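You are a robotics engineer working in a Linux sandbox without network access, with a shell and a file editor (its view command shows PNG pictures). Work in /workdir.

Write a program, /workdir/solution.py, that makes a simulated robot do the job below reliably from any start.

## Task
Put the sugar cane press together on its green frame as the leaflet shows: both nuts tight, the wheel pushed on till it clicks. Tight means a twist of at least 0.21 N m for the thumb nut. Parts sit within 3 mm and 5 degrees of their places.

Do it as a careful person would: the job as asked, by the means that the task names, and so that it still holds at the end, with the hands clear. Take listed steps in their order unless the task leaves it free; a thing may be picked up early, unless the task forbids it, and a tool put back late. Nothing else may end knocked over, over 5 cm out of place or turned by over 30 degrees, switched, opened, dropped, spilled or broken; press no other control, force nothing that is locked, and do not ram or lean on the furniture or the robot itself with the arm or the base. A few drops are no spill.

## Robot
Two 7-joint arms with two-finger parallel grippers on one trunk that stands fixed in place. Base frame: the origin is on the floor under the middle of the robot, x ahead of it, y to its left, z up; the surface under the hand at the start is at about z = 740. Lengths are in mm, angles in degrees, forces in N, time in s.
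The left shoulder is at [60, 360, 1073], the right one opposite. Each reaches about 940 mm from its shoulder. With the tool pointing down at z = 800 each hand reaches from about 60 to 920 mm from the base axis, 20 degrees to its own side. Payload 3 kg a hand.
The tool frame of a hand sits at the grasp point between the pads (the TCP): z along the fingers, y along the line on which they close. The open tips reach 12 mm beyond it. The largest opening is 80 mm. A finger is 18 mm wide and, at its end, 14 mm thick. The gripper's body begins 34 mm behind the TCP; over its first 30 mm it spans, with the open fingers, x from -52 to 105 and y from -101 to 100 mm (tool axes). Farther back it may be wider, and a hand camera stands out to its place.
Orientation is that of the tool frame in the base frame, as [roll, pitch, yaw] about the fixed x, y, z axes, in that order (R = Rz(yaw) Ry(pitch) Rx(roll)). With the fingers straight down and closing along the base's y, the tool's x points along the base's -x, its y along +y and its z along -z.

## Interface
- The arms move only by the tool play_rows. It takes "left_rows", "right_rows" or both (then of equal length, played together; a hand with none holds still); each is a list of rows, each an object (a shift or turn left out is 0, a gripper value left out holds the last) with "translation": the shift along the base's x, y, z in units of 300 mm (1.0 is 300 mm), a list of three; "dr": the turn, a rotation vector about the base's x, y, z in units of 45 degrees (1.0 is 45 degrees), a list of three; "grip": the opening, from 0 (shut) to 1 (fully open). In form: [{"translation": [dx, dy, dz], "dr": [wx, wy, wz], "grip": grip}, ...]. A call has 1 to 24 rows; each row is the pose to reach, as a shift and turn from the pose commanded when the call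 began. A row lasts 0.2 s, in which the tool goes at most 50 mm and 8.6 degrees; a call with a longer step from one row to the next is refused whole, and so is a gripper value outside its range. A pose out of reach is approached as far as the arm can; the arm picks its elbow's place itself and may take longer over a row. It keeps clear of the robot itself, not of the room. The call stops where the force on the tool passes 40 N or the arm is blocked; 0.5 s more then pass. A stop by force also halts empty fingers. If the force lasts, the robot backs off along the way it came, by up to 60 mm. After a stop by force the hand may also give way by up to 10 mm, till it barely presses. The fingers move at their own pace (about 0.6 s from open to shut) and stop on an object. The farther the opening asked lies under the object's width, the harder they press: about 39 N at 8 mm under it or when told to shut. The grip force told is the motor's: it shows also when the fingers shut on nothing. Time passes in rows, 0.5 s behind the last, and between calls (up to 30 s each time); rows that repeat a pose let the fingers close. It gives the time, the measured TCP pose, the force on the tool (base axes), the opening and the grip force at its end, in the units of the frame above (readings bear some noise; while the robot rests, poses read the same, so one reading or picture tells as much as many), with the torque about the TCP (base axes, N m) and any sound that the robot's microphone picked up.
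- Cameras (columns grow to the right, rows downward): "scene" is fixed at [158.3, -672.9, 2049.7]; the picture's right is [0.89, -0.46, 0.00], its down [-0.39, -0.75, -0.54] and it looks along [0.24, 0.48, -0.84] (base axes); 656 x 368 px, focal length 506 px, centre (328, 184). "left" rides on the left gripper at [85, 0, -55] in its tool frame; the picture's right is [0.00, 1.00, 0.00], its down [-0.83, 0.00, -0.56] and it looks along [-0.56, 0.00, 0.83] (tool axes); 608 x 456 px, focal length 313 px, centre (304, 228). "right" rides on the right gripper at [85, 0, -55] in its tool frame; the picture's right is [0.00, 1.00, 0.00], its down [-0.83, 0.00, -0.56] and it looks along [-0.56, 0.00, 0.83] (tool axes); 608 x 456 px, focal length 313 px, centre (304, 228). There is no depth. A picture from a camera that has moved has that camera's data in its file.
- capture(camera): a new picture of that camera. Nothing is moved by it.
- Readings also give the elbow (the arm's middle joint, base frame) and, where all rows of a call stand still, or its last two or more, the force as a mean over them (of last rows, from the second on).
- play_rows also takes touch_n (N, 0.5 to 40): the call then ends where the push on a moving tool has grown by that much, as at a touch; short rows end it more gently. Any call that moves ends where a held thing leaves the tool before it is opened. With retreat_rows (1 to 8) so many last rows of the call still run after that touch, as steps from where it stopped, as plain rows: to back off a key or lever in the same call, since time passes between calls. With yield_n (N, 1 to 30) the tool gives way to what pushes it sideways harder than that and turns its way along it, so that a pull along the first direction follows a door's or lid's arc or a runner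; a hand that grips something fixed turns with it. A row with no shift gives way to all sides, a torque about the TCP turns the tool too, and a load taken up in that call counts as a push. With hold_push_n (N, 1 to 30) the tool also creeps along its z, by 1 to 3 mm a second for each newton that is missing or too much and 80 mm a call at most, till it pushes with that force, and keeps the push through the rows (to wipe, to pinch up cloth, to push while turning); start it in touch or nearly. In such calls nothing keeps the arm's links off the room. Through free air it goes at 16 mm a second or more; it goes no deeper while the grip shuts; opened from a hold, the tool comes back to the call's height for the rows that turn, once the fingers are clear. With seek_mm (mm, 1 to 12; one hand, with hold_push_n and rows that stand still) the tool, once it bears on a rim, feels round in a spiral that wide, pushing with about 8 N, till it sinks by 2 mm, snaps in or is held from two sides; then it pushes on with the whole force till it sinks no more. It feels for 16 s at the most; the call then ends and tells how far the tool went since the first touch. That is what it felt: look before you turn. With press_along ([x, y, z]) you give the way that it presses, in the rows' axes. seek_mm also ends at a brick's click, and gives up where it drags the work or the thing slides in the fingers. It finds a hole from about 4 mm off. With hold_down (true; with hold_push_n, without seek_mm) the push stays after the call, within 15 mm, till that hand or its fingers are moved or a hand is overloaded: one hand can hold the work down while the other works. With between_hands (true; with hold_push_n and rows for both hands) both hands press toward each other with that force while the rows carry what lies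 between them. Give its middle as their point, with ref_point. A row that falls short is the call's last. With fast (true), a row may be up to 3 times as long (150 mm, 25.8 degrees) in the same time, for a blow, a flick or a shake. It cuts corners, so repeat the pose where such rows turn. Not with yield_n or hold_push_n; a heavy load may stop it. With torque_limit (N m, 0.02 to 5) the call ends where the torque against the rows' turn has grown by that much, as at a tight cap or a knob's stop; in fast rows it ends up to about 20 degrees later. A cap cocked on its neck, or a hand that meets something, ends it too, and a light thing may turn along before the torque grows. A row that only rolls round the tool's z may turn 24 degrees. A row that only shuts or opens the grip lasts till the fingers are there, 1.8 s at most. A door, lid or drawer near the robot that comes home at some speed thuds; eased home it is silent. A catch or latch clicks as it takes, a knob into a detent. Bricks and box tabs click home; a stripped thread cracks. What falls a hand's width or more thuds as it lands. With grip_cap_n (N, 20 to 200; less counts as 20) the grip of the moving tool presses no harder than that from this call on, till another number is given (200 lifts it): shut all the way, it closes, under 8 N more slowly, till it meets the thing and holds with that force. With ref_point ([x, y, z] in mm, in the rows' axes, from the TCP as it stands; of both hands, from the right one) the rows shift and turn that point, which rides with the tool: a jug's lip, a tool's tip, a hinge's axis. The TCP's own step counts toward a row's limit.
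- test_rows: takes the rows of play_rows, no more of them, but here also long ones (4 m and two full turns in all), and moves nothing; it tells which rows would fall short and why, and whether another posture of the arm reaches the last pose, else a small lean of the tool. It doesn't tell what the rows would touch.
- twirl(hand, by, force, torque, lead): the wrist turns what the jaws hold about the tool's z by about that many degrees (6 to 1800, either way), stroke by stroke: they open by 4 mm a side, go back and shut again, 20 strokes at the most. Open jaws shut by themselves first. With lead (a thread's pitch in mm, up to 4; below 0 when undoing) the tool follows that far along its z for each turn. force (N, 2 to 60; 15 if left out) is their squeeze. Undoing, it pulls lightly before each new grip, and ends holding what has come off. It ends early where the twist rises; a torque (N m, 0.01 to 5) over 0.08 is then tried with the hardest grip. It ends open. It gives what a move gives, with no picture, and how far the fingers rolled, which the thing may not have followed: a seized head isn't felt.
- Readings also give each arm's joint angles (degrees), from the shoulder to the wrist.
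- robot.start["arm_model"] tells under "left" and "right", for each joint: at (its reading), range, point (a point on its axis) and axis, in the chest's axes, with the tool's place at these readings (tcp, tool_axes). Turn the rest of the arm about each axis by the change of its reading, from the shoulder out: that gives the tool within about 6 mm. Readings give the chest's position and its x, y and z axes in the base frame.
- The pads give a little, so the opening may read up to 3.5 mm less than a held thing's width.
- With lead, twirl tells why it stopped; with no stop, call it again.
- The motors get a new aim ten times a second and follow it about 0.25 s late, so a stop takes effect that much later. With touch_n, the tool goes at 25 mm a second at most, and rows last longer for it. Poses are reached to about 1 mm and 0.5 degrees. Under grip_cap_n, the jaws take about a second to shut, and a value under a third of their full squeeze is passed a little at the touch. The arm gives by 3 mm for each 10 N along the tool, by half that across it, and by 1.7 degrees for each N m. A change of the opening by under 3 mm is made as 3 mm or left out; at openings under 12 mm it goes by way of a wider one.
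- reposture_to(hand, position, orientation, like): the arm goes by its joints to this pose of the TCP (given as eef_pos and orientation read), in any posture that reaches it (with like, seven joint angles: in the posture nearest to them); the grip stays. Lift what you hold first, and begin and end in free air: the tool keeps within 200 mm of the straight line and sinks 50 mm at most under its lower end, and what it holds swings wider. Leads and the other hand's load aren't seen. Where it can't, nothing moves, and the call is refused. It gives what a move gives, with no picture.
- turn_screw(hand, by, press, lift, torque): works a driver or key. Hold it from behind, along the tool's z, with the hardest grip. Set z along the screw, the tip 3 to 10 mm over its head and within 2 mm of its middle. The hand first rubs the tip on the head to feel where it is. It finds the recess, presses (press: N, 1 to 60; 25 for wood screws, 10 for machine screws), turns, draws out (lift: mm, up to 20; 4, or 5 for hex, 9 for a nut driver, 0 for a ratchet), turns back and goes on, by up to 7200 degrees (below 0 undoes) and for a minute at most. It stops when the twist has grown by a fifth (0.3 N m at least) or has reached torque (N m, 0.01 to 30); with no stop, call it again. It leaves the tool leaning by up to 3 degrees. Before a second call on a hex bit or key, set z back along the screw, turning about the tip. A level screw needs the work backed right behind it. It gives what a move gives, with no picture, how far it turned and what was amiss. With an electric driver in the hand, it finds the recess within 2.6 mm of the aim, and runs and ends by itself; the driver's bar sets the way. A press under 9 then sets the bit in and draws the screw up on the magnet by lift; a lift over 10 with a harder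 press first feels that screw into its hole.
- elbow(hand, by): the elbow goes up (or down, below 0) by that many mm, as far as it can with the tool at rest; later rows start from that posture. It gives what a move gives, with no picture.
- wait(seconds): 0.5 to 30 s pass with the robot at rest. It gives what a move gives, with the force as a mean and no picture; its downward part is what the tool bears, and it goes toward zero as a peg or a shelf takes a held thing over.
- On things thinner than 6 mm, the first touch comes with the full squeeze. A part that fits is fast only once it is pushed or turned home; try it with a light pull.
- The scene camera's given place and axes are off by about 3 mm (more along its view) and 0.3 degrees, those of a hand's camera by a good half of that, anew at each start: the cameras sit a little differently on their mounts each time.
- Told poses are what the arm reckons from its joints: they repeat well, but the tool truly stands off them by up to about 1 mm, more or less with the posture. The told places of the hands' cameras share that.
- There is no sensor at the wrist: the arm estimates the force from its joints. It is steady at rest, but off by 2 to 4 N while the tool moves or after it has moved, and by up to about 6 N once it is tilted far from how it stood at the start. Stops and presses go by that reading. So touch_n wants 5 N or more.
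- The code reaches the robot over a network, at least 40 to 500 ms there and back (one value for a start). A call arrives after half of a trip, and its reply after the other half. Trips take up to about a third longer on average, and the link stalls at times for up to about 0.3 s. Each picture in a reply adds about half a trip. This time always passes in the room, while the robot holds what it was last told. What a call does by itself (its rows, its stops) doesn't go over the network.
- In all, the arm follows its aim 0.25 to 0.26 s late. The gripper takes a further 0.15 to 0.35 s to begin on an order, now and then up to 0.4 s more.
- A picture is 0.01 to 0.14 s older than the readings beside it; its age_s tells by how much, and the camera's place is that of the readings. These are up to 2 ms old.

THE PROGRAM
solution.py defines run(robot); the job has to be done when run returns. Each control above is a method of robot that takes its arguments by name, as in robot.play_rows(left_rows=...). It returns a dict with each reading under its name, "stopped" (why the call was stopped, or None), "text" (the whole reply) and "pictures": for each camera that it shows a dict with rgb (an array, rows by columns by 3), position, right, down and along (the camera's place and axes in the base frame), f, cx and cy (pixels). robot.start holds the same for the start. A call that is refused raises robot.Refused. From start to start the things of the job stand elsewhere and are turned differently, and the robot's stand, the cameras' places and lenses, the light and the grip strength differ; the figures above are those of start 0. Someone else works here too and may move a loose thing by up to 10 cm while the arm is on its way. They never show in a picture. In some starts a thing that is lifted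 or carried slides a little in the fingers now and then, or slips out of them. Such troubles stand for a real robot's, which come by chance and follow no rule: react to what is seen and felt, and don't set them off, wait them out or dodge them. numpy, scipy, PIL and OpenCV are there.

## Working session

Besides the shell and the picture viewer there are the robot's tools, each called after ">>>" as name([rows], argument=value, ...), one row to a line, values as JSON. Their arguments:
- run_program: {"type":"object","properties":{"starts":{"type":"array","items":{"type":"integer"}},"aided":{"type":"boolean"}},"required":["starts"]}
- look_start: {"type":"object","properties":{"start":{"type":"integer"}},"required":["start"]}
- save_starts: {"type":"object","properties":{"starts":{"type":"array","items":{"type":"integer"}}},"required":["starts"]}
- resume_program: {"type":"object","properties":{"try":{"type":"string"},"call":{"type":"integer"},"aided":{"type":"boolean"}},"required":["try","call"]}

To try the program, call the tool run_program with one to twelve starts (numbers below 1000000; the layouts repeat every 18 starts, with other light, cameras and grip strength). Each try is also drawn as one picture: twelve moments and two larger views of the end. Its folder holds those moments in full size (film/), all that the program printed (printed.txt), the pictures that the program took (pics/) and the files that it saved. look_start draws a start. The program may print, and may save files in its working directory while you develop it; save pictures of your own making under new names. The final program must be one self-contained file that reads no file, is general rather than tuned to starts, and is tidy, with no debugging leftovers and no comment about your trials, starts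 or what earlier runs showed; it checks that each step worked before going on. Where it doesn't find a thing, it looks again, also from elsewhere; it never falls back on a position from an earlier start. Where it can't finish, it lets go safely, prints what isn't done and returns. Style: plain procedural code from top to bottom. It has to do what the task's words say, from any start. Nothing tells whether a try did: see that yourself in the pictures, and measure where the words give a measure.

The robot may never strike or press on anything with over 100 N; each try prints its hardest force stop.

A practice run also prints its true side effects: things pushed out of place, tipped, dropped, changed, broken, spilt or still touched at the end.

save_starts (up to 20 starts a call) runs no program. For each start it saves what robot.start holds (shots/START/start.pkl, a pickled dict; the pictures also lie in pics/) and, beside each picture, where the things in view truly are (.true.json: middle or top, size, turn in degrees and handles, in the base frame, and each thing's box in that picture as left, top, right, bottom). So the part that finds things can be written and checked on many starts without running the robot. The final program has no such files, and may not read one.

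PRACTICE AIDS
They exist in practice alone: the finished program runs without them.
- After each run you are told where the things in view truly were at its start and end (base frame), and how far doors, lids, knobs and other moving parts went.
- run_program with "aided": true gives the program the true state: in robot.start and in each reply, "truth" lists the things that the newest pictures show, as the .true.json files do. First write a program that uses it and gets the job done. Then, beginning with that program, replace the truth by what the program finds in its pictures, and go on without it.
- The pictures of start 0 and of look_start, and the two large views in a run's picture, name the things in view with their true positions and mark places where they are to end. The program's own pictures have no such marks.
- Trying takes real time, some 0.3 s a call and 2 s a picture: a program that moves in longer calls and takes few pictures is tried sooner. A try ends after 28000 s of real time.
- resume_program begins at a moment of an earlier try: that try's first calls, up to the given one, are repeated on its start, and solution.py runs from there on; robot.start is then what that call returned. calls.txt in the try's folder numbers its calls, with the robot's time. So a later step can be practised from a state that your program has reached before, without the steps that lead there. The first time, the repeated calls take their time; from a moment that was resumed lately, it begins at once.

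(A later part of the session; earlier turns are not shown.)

```bash
cd /workdir && cat src/30_fit.py src/35_search.py
```

```text
# ---------------------------------------------------------------- fitting shapes to pictures

def project(view, points):
    local = apply(inverse(view["pose"]), points)
    return local[..., :2] / np.maximum(local[..., 2:], 1.0) * view["f"] + view["centre"]


def sample(image, pixels, border=cv2.BORDER_REPLICATE):
    """The image's values at these pixels, which are given as rows x columns x 2."""
    return cv2.remap(image, pixels.astype(np.float32), None, cv2.INTER_LINEAR, borderMode=border)


def silhouette(view, pieces, pose, margin):
    """The pixels that these convex pieces cover, with a margin."""
    mask = np.zeros(view["tone"].shape[:2], np.uint8)
    for piece in pieces:
        cv2.fillConvexPoly(mask, cv2.convexHull(project(view, apply(pose, piece)).round().astype(np.int32)), 1)
    return cv2.dilate(mask, np.ones((2 * margin + 1,) * 2, np.uint8))


def hidden(model, eye, points):
    """Which points the model hides from the eye (all in the model's axes)."""
    covered = np.zeros(len(points), bool)
    near = np.linalg.norm(np.cross(unit(points - eye), model["middle"] - eye), axis=1) < model["radius"]
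    if near.any():
        planes, firsts = np.vstack(model["solids"]), np.cumsum([0] + [len(s) for s in model["solids"][:-1]])
        at_point = planes[:, :3] @ points[near].T + planes[:, 3:] + 0.3
        change = (planes[:, :3] @ eye + planes[:, 3] + 0.3)[:, None] - at_point + 1e-9
        enter = np.maximum.reduceat(np.where(change < 0, -at_point / change, 0), firsts)
        leave = np.minimum.reduceat(np.where(change > 0, -at_point / change, 1), firsts)
        covered[near] = (enter.clip(0) < leave.clip(None, 1)).any(0)
    return covered


def visible_edges(model, pose, view, others=()):
    """Points and tangents of the model's edges that the view shows; others lists (model, pose) that may hide them."""
    edges, eye = model["edges"], apply(inverse(pose), view["pose"][:3, 3])
    ray = unit(eye - edges[:, :3])
    first, second = (ray * edges[:, 6:9]).sum(1), (ray * edges[:, 9:]).sum(1)
    sharp = (edges[:, 6:9] * edges[:, 9:]).sum(1) < 0.8
    shown = np.where(sharp, np.maximum(first, second) > 0.05, first * second < 0)
    edges = edges[shown & (np.abs((ray * edges[:, 3:6]).sum(1)) < 0.97)]
    pixels = project(view, apply(pose, edges[:, :3])).round().astype(int)
    height, width = view["blind"].shape
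    inside = ((pixels > 3) & (pixels < (width - 4, height - 4))).all(1)
    edges = edges[inside][view["blind"][pixels[inside, 1], pixels[inside, 0]] == 0]
    for other, other_pose in [(model, pose), *others]:
        to_other = inverse(other_pose)
        edges = edges[~hidden(other, apply(to_other, view["pose"][:3, 3]), apply(to_other @ pose, edges[:, :3]))]
    return edges[:, :3], edges[:, 3:6]


def match_edges(view, pose, points, tangents, reach):
    """Looks across each edge point for the picture's nearest clear edge: normals, offsets, strengths."""
    pixels = project(view, apply(pose, points))
    along = unit(project(view, apply(pose, points + 0.5 * tangents)) - pixels)
    normals = np.c_[-along[:, 1], along[:, 0]]
    steps = np.arange(-reach - 1.5, reach + 1.51, 0.5)
    line = pixels[:, None] + steps[None, :, None] * normals[:, None]
    colours = sum(sample(view["tone"], line + side * along[:, None]) for side in (-1.3, 0, 1.3)) / 3
    slope = np.linalg.norm(colours[:, 4:] - colours[:, :-4], axis=2)
    steps, left, middle, right = steps[3:-3], slope[:, :-2], slope[:, 1:-1], slope[:, 2:]
    merit = np.where((middle >= left) & (middle > right), middle / (middle + 25), 0) * np.exp(-(steps / reach) ** 2)
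    row, best = np.arange(len(points)), merit.argmax(1)
    left, middle, right = left[row, best], middle[row, best], right[row, best]
    offsets = steps[best] + (0.25 * (right - left) / np.maximum(2 * middle - left - right, 1e-3)).clip(-0.5, 0.5)
    return normals, offsets, np.where(merit[row, best] > 0, middle ** 2 / (middle ** 2 + 12 ** 2), 0)


def pixel_rates(view, pivot, points, normals):
    """How points (in the pivot's axes) move along their normals in the picture, per mm and degree about the pivot."""
    to_camera = inverse(view["pose"]) @ pivot
    local = apply(to_camera, points)
    rate = np.c_[normals, -(normals * local[:, :2]).sum(1) / local[:, 2]] * view["f"] / local[:, 2:] @ to_camera[:3, :3]
    return np.hstack([rate, np.radians(np.cross(points, rate))])


def fit(model, pose, views, freedom, reaches=(6, 4, 3, 2, 1.5), others=(), pivot=None, moved=np.eye(4)):
    """Lays the model's edges on those of the pictures. freedom tells how far the pose may be off, along and about
    the pivot's axes (if none is given: the base's, at the model's middle); moved is a first guess of that.
    Gives the pose and the share of edge points that found an edge."""
    pivot = shift(*apply(pose, model["middle"])) if pivot is None else pivot
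    local, stiffness, share = inverse(pivot) @ pose, 1 / np.maximum(freedom, 1e-4) ** 2, 0.0
    pose = pivot @ moved @ local
    for reach in reaches:
        rates, offsets, strengths = [], [], []
        for view in views:
            points, tangents = visible_edges(model, pose, view, others)
            if len(points):
                normals, offset, strength = match_edges(view, pose, points, tangents, reach)
                rates.append(pixel_rates(view, pivot @ moved, apply(local, points), normals))
                offsets.append(offset)
                strengths.append(strength)
        if sum(map(len, offsets)) < 12:
            return pose, 0.0
        rates, offsets, strengths = np.vstack(rates), np.hstack(offsets), np.hstack(strengths)
        gone, step = np.r_[moved[:3, 3], turn_vector(moved)], np.zeros(6)
        for width in (1.0, 0.6, 0.4, 0.3, 0.3):
            weights = strengths / (1 + ((offsets - rates @ step) / (width * reach)) ** 2) ** 2 / 2
            step = np.linalg.solve(rates.T * weights @ rates + np.diag(stiffness), rates.T * weights @ offsets - stiffness * gone)
        moved = moved @ shift(*step[:3]) @ turn(*step[3:])
        pose = pivot @ moved @ local
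        share = np.mean(strengths * np.exp(-(offsets - rates @ step) ** 2))
    return pose, share


# ---------------------------------------------------------------- finding things on the table

RELIEF_CELL = 4.0


def ramp(values, low, high):
    return ((values - low) / (high - low)).clip(0, 1)


def add_colours(view):
    """Adds maps of the materials' colours, judged against the table's, and of the edges' directions."""
    logs = np.log(cv2.GaussianBlur(view["rgb"].astype(np.float32), (0, 0), 1.0) + 6)
    tint = np.dstack([logs[..., 0] - logs[..., 1], logs[..., 2] - logs[..., 1]])
    tints, lights, table = tint[::4, ::4].reshape(-1, 2), logs[::4, ::4].mean(2).ravel(), np.array([0.07, -0.2])
    for width in (0.07, 0.05, 0.04, 0.03, 0.03):
        weights = np.exp(-((tints - table) ** 2).sum(1) / width ** 2) + 1e-12
        table = weights @ tints / weights.sum()
    warm, blue = np.moveaxis(tint - table, 2, 0)
    light = logs.mean(2) - weights @ lights / weights.sum()
    red, green, yellow = ramp(warm, 0.3, 0.5) * ramp(blue, -0.4, -0.2), ramp(-warm, 0.15, 0.3), ramp(-blue, 0.25, 0.5)
    plain, glare = (1 - red) * (1 - green), ramp(view["rgb"][..., 1].astype(np.float32), 235, 250)
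    view["colours"] = dict(red=red, green=green, brass=np.maximum(yellow * plain, 0.6 * glare),
                           wood=ramp(warm, 0.06, 0.14) * (1 - red) * ramp(blue, -0.7, -0.45),
                           pale=ramp(blue, 0.02, 0.08) * plain, dark=ramp(-light, 0.3, 0.7) * plain * (1 - yellow))
    across, down = (cv2.Sobel(view["tone"], cv2.CV_32F, dx, 1 - dx) / 4 for dx in (1, 0))
    xx, yy, xy = (across ** 2).sum(2), (down ** 2).sum(2), (across * down).sum(2)
    view["directions"] = np.dstack([xx - yy, 2 * xy]) / (xx + yy + 20 ** 2)[..., None]


def models_of(things):
    return [(KINDS[thing["kind"]]["model"], thing["pose"]) for thing in things]


def unexplained(view, known, table):
    """The view, with a map of the pixels on the table that neither the fingers nor the known things cover."""
    if "colours" not in view:
        add_colours(view)
    top = box(*(np.linspace(low, high, 30) for low, high in zip(table["low"], table["high"])), (table["z"],))
    covered = view["blind"] | 1 - silhouette(view, [top[apply(inverse(view["pose"]), top)[:, 2] > 30]], np.eye(4), 0)
    for model, pose in models_of(known):
        if in_front(view, model, pose):
            covered |= silhouette(view, model["pieces"], pose, 2)
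    return dict(view, free=(1 - covered).astype(np.float32))


def in_front(view, model, pose):
    return apply(inverse(view["pose"]) @ pose, model["middle"])[2] > model["radius"] / 2


def without_known_edges(view, known):
    """The view, blind along the edges of the known things."""
    blind, models = view["blind"].copy(), models_of(known)
    for k, (model, pose) in enumerate(models):
        if in_front(view, model, pose):
            points, tangents = visible_edges(model, pose, view, models[:k] + models[k + 1:])
            ends = np.stack([project(view, apply(pose, points + side * 1.5 * tangents)) for side in BOTH], axis=1)
            cv2.polylines(blind, list(ends.round().astype(np.int32)), False, 1, 2)
    return dict(view, blind=blind)


def with_relief(table, known):
    """The table, with a map of how high these things stand on it."""
    size = (np.subtract(table["high"], table["low"]) / RELIEF_CELL).astype(int)
    heights = np.zeros(size[::-1], np.float32)
    for model, pose in models_of(known):
        points = apply(pose, model["skin"])
        columns, rows = ((points[:, :2] - table["low"]) / RELIEF_CELL).round().astype(int).clip(0, size - 1).T
        np.maximum.at(heights, (rows, columns), points[:, 2] - table["z"])
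    return dict(table, relief=cv2.morphologyEx(heights, cv2.MORPH_CLOSE, np.ones((3, 3))))


def ground(table, points):
    """The height of the table's relief under points, which are given as rows x columns x 3."""
    return table["z"] + sample(table["relief"], (points[..., :2] - table["low"]) / RELIEF_CELL)


def shown_by(views, point):
    """The views that have this point in an uncovered part of the picture, the nearest first."""
    good = [v for v in views if sample(v["free"], project(v, point)[None, None] + [[(0, 0), (8, 0), (-8, 0), (0, 8), (0, -8)]],
                                       cv2.BORDER_CONSTANT).max() > 0]
    return sorted(good, key=lambda v: np.linalg.norm(v["pose"][:3, 3] - point))


def likely_spots(what, views, table, count):
    """The places on the table that have most of this kind's colour about them."""
    model = what["model"]
    xs, ys = (np.arange(low + 15, high - 15, 4.0) for low, high in zip(table["low"], table["high"]))
    plane = np.dstack(np.meshgrid(xs, ys, indexing="ij"))
    plane = np.dstack([plane, ground(table, plane) + min(apply(what["rests"][0], model["middle"])[2], 30)])
    total = sum(sample(np.dstack([v["colours"][what["colour"]] * v["free"], v["free"]]), project(v, plane), cv2.BORDER_CONSTANT)
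                for v in views) + np.zeros(plane[..., :2].shape, np.float32)
    near, around = (cv2.GaussianBlur(total[..., 0] / (total[..., 1] + 0.3), (0, 0), min(model["radius"], 110) / k) for k in (12, 4))
    merit = near - around * (model["radius"] < 40)
    spots = []
    while len(spots) < count and merit.max() > 0.05:
        i, j = np.unravel_index(merit.argmax(), merit.shape)
        spots.append(plane[i, j])
        merit[np.linalg.norm(plane - plane[i, j], axis=2) < min(0.8 * model["radius"], 65)] = 0
    return spots


def scan_offsets(model):
    step, count = np.clip(model["radius"] / 10, 2.5, 10), max(6, int(model["radius"] / 17))
    return np.arange(-count, count + 1) * step


def scan(what, views, spot, table, rests):
    """Tries the ways that the thing can lie, at all headings, round about the spot. Gives the poses, the best first."""
    model, steps = dict(what["model"], edges=thinned(what["model"]["edges"], 400)), scan_offsets(what["model"])
    grid, turn_step, maps, found = box(steps, steps, (0,)), np.clip(700 / model["radius"], 3, 15), [], []
    for view in views:
        blur = 0.5 * (steps[1] - steps[0]) * view["f"] / np.linalg.norm(view["pose"][:3, 3] - spot)
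        directions = cv2.GaussianBlur(view["directions"] * view["free"][..., None], (0, 0), blur) * max(1, blur / 1.3)
        maps.append([np.dstack([directions, view["free"]])]
                    + [np.dstack([view["colours"][colour] * view["free"], view["free"]]) for colour, _ in what["paint"]])
    for rest in rests:
        tries = []
        period = 360 / sum(abs(rest[2, :3] @ (same[:3, :3] @ rest[2, :3]) - 1) < 0.01 for same in what["alike"])
        for yaw in np.arange(-30, 31, turn_step) if what["faces_robot"] else np.arange(0, period, turn_step):
            pose = shift(spot[0], spot[1], table["z"]) @ turn(z=yaw) @ rest
            skin = apply(pose, thinned(model["skin"], 40)) + grid[:, None]
            offsets = np.c_[grid[:, :2], np.sort(ground(table, skin) - skin[..., 2])[:, -4].clip(0)]
            sums = np.zeros((len(maps[0]), len(offsets), 2))
            for view, (edge_map, *colour_maps) in zip(views, maps):
                points, tangents = (thinned(rows, 90) for rows in visible_edges(model, shift(*np.median(offsets, 0)) @ pose, view))
                if len(points):
                    along = unit(project(view, apply(pose, points + tangents)) - project(view, apply(pose, points)))
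                    seen = sample(edge_map, project(view, apply(pose, points) + offsets[:, None]), cv2.BORDER_CONSTANT)
                    agree = seen[..., 0] * (along[:, 1] ** 2 - along[:, 0] ** 2) - seen[..., 1] * 2 * along[:, 0] * along[:, 1]
                    sums[0] += np.c_[agree.mean(1), seen[..., 2].mean(1)]
                for k, (colour_map, (_, places)) in enumerate(zip(colour_maps, what["paint"])):
                    sums[k + 1] += sample(colour_map, project(view, apply(pose, places) + offsets[:, None]), cv2.BORDER_CONSTANT).mean(1)
            means = sums[..., 0] / (sums[..., 1] + 0.3)
            merit = means[0] + 0.5 * means[1:].mean(0)
            tries.append((merit.max(), shift(*offsets[merit.argmax()]) @ pose))
        found += sorted(tries, key=lambda entry: -entry[0])[:3 if len(rests) < 12 else 1]
    return [pose for _, pose in sorted(found, key=lambda entry: -entry[0])]


def colour_share(what, pose, views):
    """How well the colours that the views show at this pose agree with the kind's (0 to 1)."""
    shares = []
    for colour, places in what["paint"]:
        total = sum(sample(np.dstack([v["colours"][colour] * v["free"], v["free"]]), project(v, apply(pose, places))[None],
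                           cv2.BORDER_CONSTANT)[0].mean(0) for v in views)
        shares.append(total[0] / (total[1] + 0.1))
    return min(shares)


def lying_freedom(play, off):
    """How far a thing that lies on the table may be off its pose, along and about the base's axes."""
    return np.array([off, off, play, play, play, off])


def offers_at(name, spot, views, known, table, rests, play):
    """The likeliest ways in which a thing of this kind may lie near the spot, each with its merit."""
    what, near, offers = KINDS[name], shown_by(views, spot)[:3], []
    model = dict(what["model"], edges=thinned(what["model"]["edges"], 900))
    reaches = (8, 6, 4, 3, 2, 1.5) if model["radius"] > 40 else (3, 3, 2, 1.5)
    for pose in scan(what, near, spot, table, rests)[:min(3 * len(rests), 20)] if near else []:
        pose, share = fit(model, pose, near, lying_freedom(play, 10), reaches, models_of(known))
        offers.append(dict(kind=name, pose=pose, merit=share * ramp(colour_share(what, pose, near), 0.1, 0.5), seated=False, fallen=False))
    return offers


def search(names, views, known, table):
    """Looks all over the table for things of these kinds, one for each name, lying as usual. Gives those that it finds."""
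    views, table, offers = [unexplained(view, known, table) for view in views], with_relief(table, []), []
    for name in sorted(set(names)):
        for spot in likely_spots(KINDS[name], views, table, len(names) + 3):
            offers += offers_at(name, spot, views, known, table, KINDS[name]["rests"], KINDS[name]["play"])
    found, wanted = [], list(names)
    for offer in sorted(offers, key=lambda offer: -offer["merit"]):
        if offer["merit"] > 0.3 and offer["kind"] in wanted and not any(overlap(offer, other, -1) for other in found + known):
            wanted.remove(offer["kind"])
            found.append(offer)
    return found + (search(wanted, views, known + found, table) if found and wanted else [])


def any_lies(what):
    """Poses with every side of the thing upward, about 20 degrees apart."""
    ups = []
    for tilt in range(0, 181, 20):
        for yaw in np.linspace(0, 360, 1 + int(18 * np.sin(np.radians(tilt))), endpoint=False):
            tip = turn(x=tilt) @ turn(z=yaw)
            if all(up[2, :3] @ same[:3, :3] @ tip[2, :3] < 0.975 for up in ups for same in what["alike"]):
                ups.append(tip)
    return [resting(what["model"], tip) for tip in ups]


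def rummage(name, views, known, table, lost_at, least_merit):
    """Looks for a fallen part, which may lie in any way and on other things. Gives it, if it finds it."""
    what, flat, heaped = KINDS[name], with_relief(table, []), with_relief(table, known)
    same_colour = [thing for thing in known if KINDS[thing["kind"]]["colour"] == what["colour"]]
    spots = [(spot, surface) for covers, surface in ((known, flat), (same_colour, heaped))
             for spot in likely_spots(what, [unexplained(view, covers, table) for view in views], surface, 3)]
    steps = np.arange(-4, 5) * scan_offsets(what["model"])[-1] * 2
    tiles = np.array([tile + lost_at for tile in box(steps, steps, (0,)) if np.linalg.norm(tile) < 150])
    tiles[:, 2] = ground(with_relief(table, same_colour), tiles[None])[0]
    spots += [(tile, heaped) for tile in tiles if tile[2] > table["z"] + 3 or np.allclose(tile[:2], lost_at[:2])]
    views, best = [unexplained(without_known_edges(view, known), [], table) for view in views], dict(merit=least_merit)
    for rests, count in ((what["falls"], len(spots)), (any_lies(what), 3)):
        merits = []
        for spot, surface in spots[:count]:
            offers = [dict(offer, merit=offer["merit"] * credit(offer, views, known, heaped), fallen=True)
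                      for offer in offers_at(name, spot, views, known, surface, rests, 10)]
            merits.append(max([offer["merit"] for offer in offers], default=0))
            best = max([best, *offers], key=lambda offer: offer["merit"])
            LOGOFFER(spot, offers)  #dbg
        if best["merit"] > 0.6:
            break
        spots = [spots[k] for k in np.argsort(merits)[::-1]]
    return [best] if "pose" in best else []


def credit(thing, views, known, table):
    """How far a pose can be believed: not if the thing would float or be inside something; less if it would be
    upside down, or if little of it would show."""
    (model, pose), = models_of([thing])
    skin = apply(pose, model["skin"])
    sunk, afloat = table["z"] - skin[:, 2].min(), (skin[:, 2] - ground(table, skin[None])[0]).min()
    if sunk > 4 or afloat > 5 or any(overlap(thing, other, 1.5) for other in known):
        return 0.0
    upright = max(rest[2, :3] @ same[:3, :3] @ pose[2, :3] for rest in KINDS[thing["kind"]]["rests"] for same in KINDS[thing["kind"]]["alike"])
    shown = sum(sight(model, pose, view, models_of(known)) for view in shown_by(views, apply(pose, model["middle"]))[:3])
    return (0.9 + 0.1 * upright) * ramp(np.float64(shown), 0.4, 1.5)


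def sight(model, pose, view, others):
    """The share that the view shows of those of the model's edges that face it."""
    everywhere = dict(view, f=view["f"] / 20, blind=0 * view["blind"])
    return in_front(view, model, pose) and len(visible_edges(model, pose, view, others)[0]) / (len(visible_edges(model, pose, everywhere)[0]) + 1)


def overlap(one, other, depth):
    """Whether two things would be in one another, deeper than so many mm."""
    (model, pose), (other_model, other_pose) = sorted(models_of([one, other]), key=lambda entry: entry[0]["radius"])
    if depth < 0 and {one["kind"], other["kind"]} <= {"pan", "strainer"}:
        return np.linalg.norm(pose[:2, 3] - other_pose[:2, 3]) < 60
    points = apply(inverse(other_pose) @ pose, thinned(model["skin"], 300))
    return np.mean(depth_in(other_model["solids"], points) > depth) > 0.15
```

```bash
cd /workdir && cat src/40_arm.py src/42_hand.py src/45_grips.py
```

```text
# ---------------------------------------------------------------- the arms' kinematics

def read_arm(start, hand):
    """The arm's joints in the base frame, at the readings of the start."""
    model, chest = start["arm_model"][hand], shift(*start["chest position"])
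    chest[:3, :3] = np.transpose(start["chest axes"])
    tool = shift(*model["tcp"])
    tool[:3, :3] = Rotation.from_matrix(np.transpose(model["tool_axes"])).as_matrix()
    low, high = np.transpose(model["range"])
    return dict(hand=hand, side=1 if hand == "left" else -1, at=np.array(model["at"]), low=low, high=high, points=apply(chest, model["point"]),
                axes=unit(np.array(model["axis"]) @ chest[:3, :3].T), tool=chest @ tool)


def arm_chain(arm, postures):
    """For each posture (a row of seven angles): the joints' points, the joints' axes and the tool's pose."""
    moved = np.tile(np.eye(4), (len(postures), 1, 1))
    points, axes = np.empty((2, len(postures), 7, 3))
    for j, (point, axis) in enumerate(zip(arm["points"], arm["axes"])):
        points[:, j], axes[:, j] = moved[:, :3, :3] @ point + moved[:, :3, 3], moved[:, :3, :3] @ axis
        angle, spin = np.radians(postures[:, j] - arm["at"][j])[:, None, None], np.zeros((4, 4))
        spin[:3, :3] = np.cross(np.eye(3), axis)
        spin[:3, 3] = np.cross(point, axis)
        moved = moved @ (np.eye(4) + np.sin(angle) * spin + (1 - np.cos(angle)) * spin @ spin)
    return points, axes, moved @ arm["tool"]


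def strain(arm, postures):
    """How awkward the postures are (near the joints' ends, elbow swung out), and its slope per degree."""
    half = (arm["high"] - arm["low"]) / 2
    out, swing = (postures - arm["low"]) / half - 1, np.array([0.3, 0, 1, 0, 0.15, 0, 0]) / 90 ** 2
    return (2 * out ** 8 + swing * postures ** 2).sum(1), 16 * out ** 7 / half + 2 * swing * postures


def solve_arm(arm, targets, postures, rounds=30, relax=300.0):
    """From these postures on, finds postures that reach the targets. Gives them, and which of them do reach."""
    for k in range(rounds + 1):
        points, axes, tools = arm_chain(arm, postures)
        twist = Rotation.from_matrix(targets[:, :3, :3] @ tools[:, :3, :3].transpose(0, 2, 1)).as_rotvec()
        miss = np.c_[targets[:, :3, 3] - tools[:, :3, 3], 200 * twist]
        if k == rounds:
            return postures, np.linalg.norm(miss, axis=1) < 1.5
        rates = np.radians(np.concatenate([np.cross(axes, tools[:, None, :3, 3] - points), 200 * axes], axis=2))
        ease = (-relax * (k < rounds - 4) * strain(arm, postures)[1]).clip(-8, 8)
        rest = miss - np.einsum("nji,nj->ni", rates, ease)
        step = ease + (rates @ np.linalg.solve(rates.transpose(0, 2, 1) @ rates + 0.02 * np.eye(6), rest[..., None]))[..., 0]
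        step /= np.maximum(1, np.abs(step).max(1, keepdims=True) / 25)
        postures = (postures + step).clip(arm["low"] + 3, arm["high"] - 3)


# ---------------------------------------------------------------- the hand, its camera and the room they need

HANDS = ("left", "right")
DOWN = np.diag([-1.0, 1, -1, 1])
MOUNT = shift(85.2, 0, -54.5) @ turn(-26.81, -26.81, 87.08)


def block(xs, ys, zs):
    """A box as its pose and half sizes."""
    return shift(*np.mean([xs, ys, zs], axis=1)), np.abs(np.diff([xs, ys, zs]).ravel()) / 2


def finger_blocks(opening):
    layers = [((-9.2, 9.2), 0, 14.4, (-4, 12.3)), ((-10, 10), 1, 21, (-12, -4)), ((-10.5, 10.5), 1, 28, (-34, -12))]
    return [block(xs, (s * (opening / 2 + inner), s * (opening / 2 + outer)), zs) for xs, inner, outer, zs in layers for s in BOTH]


def hand_blocks(opening):
    """The hand as boxes in the tool's axes: fingers, body, plug, wrist, its bulge and cable, the camera's stalk, the camera."""
    return finger_blocks(opening) + [
        block((-22, 22), (-103, 103), (-105, -34)), block((-52.5, -20), (-17, 17), (-79, -42)),
        block((-44, 44), (-44, 44), (-190, -100)), block((-32, 32), (-95, 95), (-148, -105)),
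        (shift(55, 0, -81) @ turn(y=-20), np.array([34, 6, 6])), (shift(93, 0, -66) @ turn(y=-34), np.array([15, 17, 15]))]


def part_blocks(model, pose):
    """Boxes that enclose a part with this pose."""
    bounds = [(points.min(0), points.max(0)) for points in (model["pieces"] if len(model["pieces"]) < 9 else [model["corners"]])]
    return [(pose @ shift(*(low + high) / 2), (high - low) / 2) for low, high in bounds]


def block_corners(blocks):
    return [apply(pose, box(BOTH, BOTH, BOTH) * half) for pose, half in blocks]


def block_gaps(blocks, poses, points, most):
    """For each pose of the blocks, the gap between them and the nearest of the points (up to a most)."""
    backs, halves = np.array([inverse(pose) for pose, _ in blocks]), np.array([half for _, half in blocks])
    corners, gaps = np.vstack(block_corners(blocks)), []
    low, high = corners.min(0) - most, corners.max(0) + most
    for pose in poses:
        x, y, z = near = inverse(pose)[:3, :3] @ points.T + inverse(pose)[:3, 3:]
        near = near[:, (z < high[2]) & (z > low[2]) & (x > low[0]) & (x < high[0]) & (y > low[1]) & (y < high[1])]
        beyond = np.abs(backs[:, :3, :3] @ near + backs[:, :3, 3:]) - halves[..., None]
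        gaps.append(beyond.max(1).min(initial=most))
    return np.array(gaps)


def arm_balls(arm, postures):
    """Balls that enclose the arm down to the wrist, for each posture: their centres and radii."""
    points, axes, tools = arm_chain(arm, postures)
    shoulder, bend, elbow, wrist = (points[:, j] for j in (1, 2, 3, 5))
    back, side = arm["side"] * axes[:, 4], -arm["side"] * axes[:, 5]
    balls = [((shoulder + bend) / 2, 72), (bend, 80), (elbow + 45 * axes[:, 3], 70), (elbow - 45 * axes[:, 3], 70)]
    balls += [(wrist + along * back + across * side, radius)
              for along, across, radius in ((280, 0, 68), (205, 15, 62), (140, 55, 55), (75, 78, 52), (0, 75, 56), (0, 30, 56), (0, -8, 57))]
    balls += [(tools[:, :3, 3] - behind * tools[:, :3, 2], 54) for behind in (195, 245)]
    return np.stack([centre for centre, _ in balls], axis=1), np.array([radius for _, radius in balls])


def pads_shape():
    """The edges of the finger pads that the hand's own camera sees when the fingers are wide open."""
    lines = [((7.94, 41, 10.59), (7.94, 49, 10.82)), ((7.94, 50.11, 9.75), (7.94, 50.2, -3.25)), ((5.94, 49.15, -4.45), (-8.06, 49.15, -4.45)),
             ((-10.06, 42, -4.18), (-10.06, 48.5, -4.39)), ((-10.06, 40.8, -3.25), (-10.06, 40.8, 1.75))]
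    rows = [np.r_[point, unit(ends[1] - ends[0]), 1, 0, 0, 0, 0, -1]
            for s in BOTH for ends in np.array(lines) * (1, s, 1) for point in np.linspace(*ends, 12)]
    return dict(edges=np.array(rows), middle=np.zeros(3), radius=0.0)


def make_view(picture, opening, mount_error):
    """A hand camera's picture, made ready for fitting. The tool's pose comes with it."""
    told = shift(*picture["position"])
    told[:3, :3] = Rotation.from_matrix(np.c_[picture["right"], picture["down"], picture["along"]]).as_matrix()
    tool = told @ inverse(MOUNT)
    view = dict(tool=tool, pose=tool @ mount_error @ MOUNT, f=picture["f"], centre=np.array([picture["cx"], picture["cy"]]) - 0.5,
                rgb=picture["rgb"], tone=cv2.GaussianBlur((255 * (picture["rgb"] / 255) ** 0.7).astype(np.float32), (0, 0), 0.6))
    view["blind"] = silhouette(view, block_corners(finger_blocks(opening)), tool, 2)
    return view


def find_mount_error(pictures):
    """How far the camera sits off its place on the hand, told from where it sees the open fingers."""
    views = [make_view(picture, 80, np.eye(4)) for picture in pictures]
    views = [dict(view, pose=MOUNT, blind=0 * view["blind"]) for view in views]
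    tries = [fit(pads_shape(), shift(*off), views, np.array([5, 5, 5, 0, 0, 0]), (6, 4, 2, 1.5))
             for off in box((-2.5, 0, 2.5), (-2, 0, 2), (-2, 0, 2))]
    pads, share = max(tries, key=lambda entry: entry[1])
    return inverse(pads) if share > 0.5 else np.eye(4)


# ---------------------------------------------------------------- how the parts are held, and where they go

X, Y, Z = np.eye(3)


def grips(points, closing, toward, width, lean=0, cost=0.0, short=0.0, seats=True):
    """Tool poses in a part's axes. The fingers close along one axis and point along another, or lean up to so far about
    the first; the TCP stays short of the point by so much. seats: whether the part can be fitted with such a grip."""
    found = []
    for point, side, angle in itertools.product(points, BOTH, range(-lean, lean + 1, 15)):
        pose = shift(*point)
        pose[:3, :3] = np.c_[np.cross(side * closing, toward), side * closing, toward]
        found.append(dict(pose=pose @ turn(y=angle) @ shift(z=-short), width=width, cost=cost + (angle / 30) ** 2, seats=seats))
    return found


def handling(name, ways, stops, lets, spare=(), skews=(), slacks=(14, 9, 5)):
    """ways: the grips; each gets the openings that clear the part, with the gap left. stops: the way that it comes
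    to its seat; at the first and the last the camera lines it up. lets: where it may be let go of, from its seat, each with a cost.
    spare: more grips, for a part that has fallen. skews: turns that the closing jaws can give it, each with a cost."""
    path, skin = [shift(z=-back) for back in (0, 6, 15, 30)], KINDS[name]["model"]["skin"]
    for number, way in enumerate([*ways, *spare]):
        gaps = [(opening, block_gaps(hand_blocks(opening), way["pose"] @ path, skin, 8).min())
                for opening in np.unique(np.minimum(way["width"] + np.array(slacks), 80))[::-1]]
        way.update(number=number, openings=[(opening, gap) for opening, gap in gaps if gap > 1])
    KINDS[name].update(grips=[way for way in ways if way["openings"]], stops=stops, lets=lets, skews=skews,
                       spare=[dict(way, cost=way["cost"] + 3, seats=False) for way in spare if way["openings"]])


def heights(*values):
    return [value * Z for value in values]


def drops(*values):
    return [(shift(z=value), value / 10) for value in values]


def describe_handling():
    handling("pan", grips([(-73.3, 0, 21)], X, -Z, 3, 30) + grips([(45, 47.3, 21), (-45, 47.3, 21)], Y, -Z, 3, 30, 1.5),
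             [52 * Z - 100 * X, *heights(52, 16)], drops(0), grips([(0, 47.3, 21)], Y, -Z, 3, 45) + grips([(-73.3, 25, 21), (-73.3, -25, 21)], X, -Z, 3, 45))
    handling("strainer", grips([(0, 0, 30)], X, -Z, 7.8, 30), [48 * Z - 100 * X, 35 * Z],
             [(shift(x=tilt / 4 - 58) @ turn(y=-tilt) @ shift(x=58), tilt / 10) for tilt in (9, 12, 15, 18)],
             grips([(0, 0, 29)], Y, -Z, 31.4, 60, short=3) + grips([(-45, 38.5, -3), (0, 38.5, -3), (45, 38.5, -3)], Y, Z, 2, 15),
             [(shift(z=30) @ turn(y=skew) @ shift(z=-30), 3) for skew in (12, -12)], (34, 14))
    for name, stops in (("plain roller", heights(132, 14)), ("drive roller", heights(81, 14))):
        handling(name, grips([(0, 12, 3)], X, -Z, 48.6, 30) + grips([(0, 0, 3), (0, 22, 3)], X, -Z, 48.6, 30, 0.5), stops, drops(0),
                 grips([(0, -20, 3), (0, 0, 3), (0, 22, 3)], X, -Z, 48.6, 60))
    skews = [(turn(z=skew), 2 + abs(skew) / 10) for skew in (10, -10, 20, -20)]
    lying = grips([(0, 0, 10)], Y, X, 21, 30, short=4) + grips([(0, 0, 10)], X, Y, 36, 30, short=4)
    handling("bronze bearing", grips(box((5, -5), (0,), (38, 41)), Y, -Z, 21, 45, short=4)
             + grips([(0, 0, 36)], X, -Z, 36, 45, 1, 4, False), heights(113, 83), drops(0, 4, 8), [dict(way) for way in lying], skews)
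    handling("nylon bearing", grips([(0, 0, 23)], Y, -Z, 21, 45, short=4) + grips([(7, 0, 23), (-7, 0, 23)], Y, -Z, 21, 45, 1, 4)
             + grips([(0, 0, 20)], X, -Z, 36, 45, 1, 4, False), heights(65, 34), drops(0, 4, 8, 12),
             lying + grips([(0, 0, 9)], Y, Z, 21, 45, short=4) + grips([(0, 0, 9)], X, Z, 36, 45, short=4), skews)
    funnel = [way for a in range(0, 180, 45) for way in grips([(-15, 0, 0)], turn(x=a)[:3, 1], X, 38, 30, 3, 4)]
    handling("guard", grips([(0, 0, 44)], X, -Z, 5, 30) + grips([(0, 25, 44), (0, -25, 44)], X, -Z, 5, 30, 0.7) + funnel
             + grips([(1, 0, 31.3)], Z, -X, 37.4, 45, 0.5, 4) + grips([(1, 38.8, 0)], Y, -X, 52.4, 45, 0.5, 4),
             [72 * Z - 15 * X, 64 * Z - X], drops(0, 5, 10), grips([(0, 59, 0), (0, 59, 30), (0, 59, -30)], X, -Y, 5, 30))
    handling("top plate", grips([(0, 0, 20)], X, -Z, 14, 30, short=4), heights(38, 29), drops(0),
             grips([(0, 0, 20)], Y, -Z, 56, 45, short=4) + grips([(0, 0, 0), (0, 50, 0)], X, Z, 76, 15) + grips([(0, 70, 4)], Z, -Y, 8, 30)
             + grips([(30, 0, 4), (30, 50, 4), (30, -50, 4)], Z, -X, 8, 30))
    handling("nut", grips([(0, 0, 15.5)], Y, -Z, 29.2) + grips([(0, 0, 11)], Y, -Z, 29.2, 45, 1, 6.5, False), heights(22, 13), drops(8),
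             grips([(0, 0, 8)], Y, Z, 29.2, 45, short=6.5) + grips([(0, 0, 10.5)], Y, X, 29.2, 15, short=2))
    spokes = [way for a in range(0, 360, 60) for toward in (Z, -Z) for way in grips([turn(z=a)[:3, 0] * 42 + 5.8 * Z], turn(z=a)[:3, 1], toward, 7.6, 15, short=5)]
    handling("wheel", [way for a in range(0, 180, 30) for way in grips([(0, 0, 22)], turn(z=a)[:3, 1], -Z, 30.2, 15, short=4)
                       if way["pose"][0, 0] < 0.1], heights(70, 27), [(turn(z=a - 90), abs(a) / 200) for a in range(-150, 181, 30)], spokes)


describe_handling()

# The leaflet's steps, in its order: the part and its seat in the frame's axes.
STEPS = [("pan", shift(-36, 0, 10.7)), ("strainer", shift(-36, 0, 15)), ("plain roller", shift(z=84)),
         ("bronze bearing", shift(0, 63, 85.8)), ("bronze bearing", shift(0, -63, 85.8)), ("drive roller", shift(z=135.5)),
         ("nylon bearing", shift(0, 63, 134.3)), ("nylon bearing", shift(0, -63, 134.3)), ("guard", shift(-43.1, 0, 110.7)),
         ("top plate", shift(z=164)), ("nut", shift(-26, 63, 172)), ("nut", shift(26, -63, 172)),
         ("wheel", shift(0.3, -84.3, 135.8) @ turn(x=90))]
PARTS = [name for name, _ in STEPS]
```

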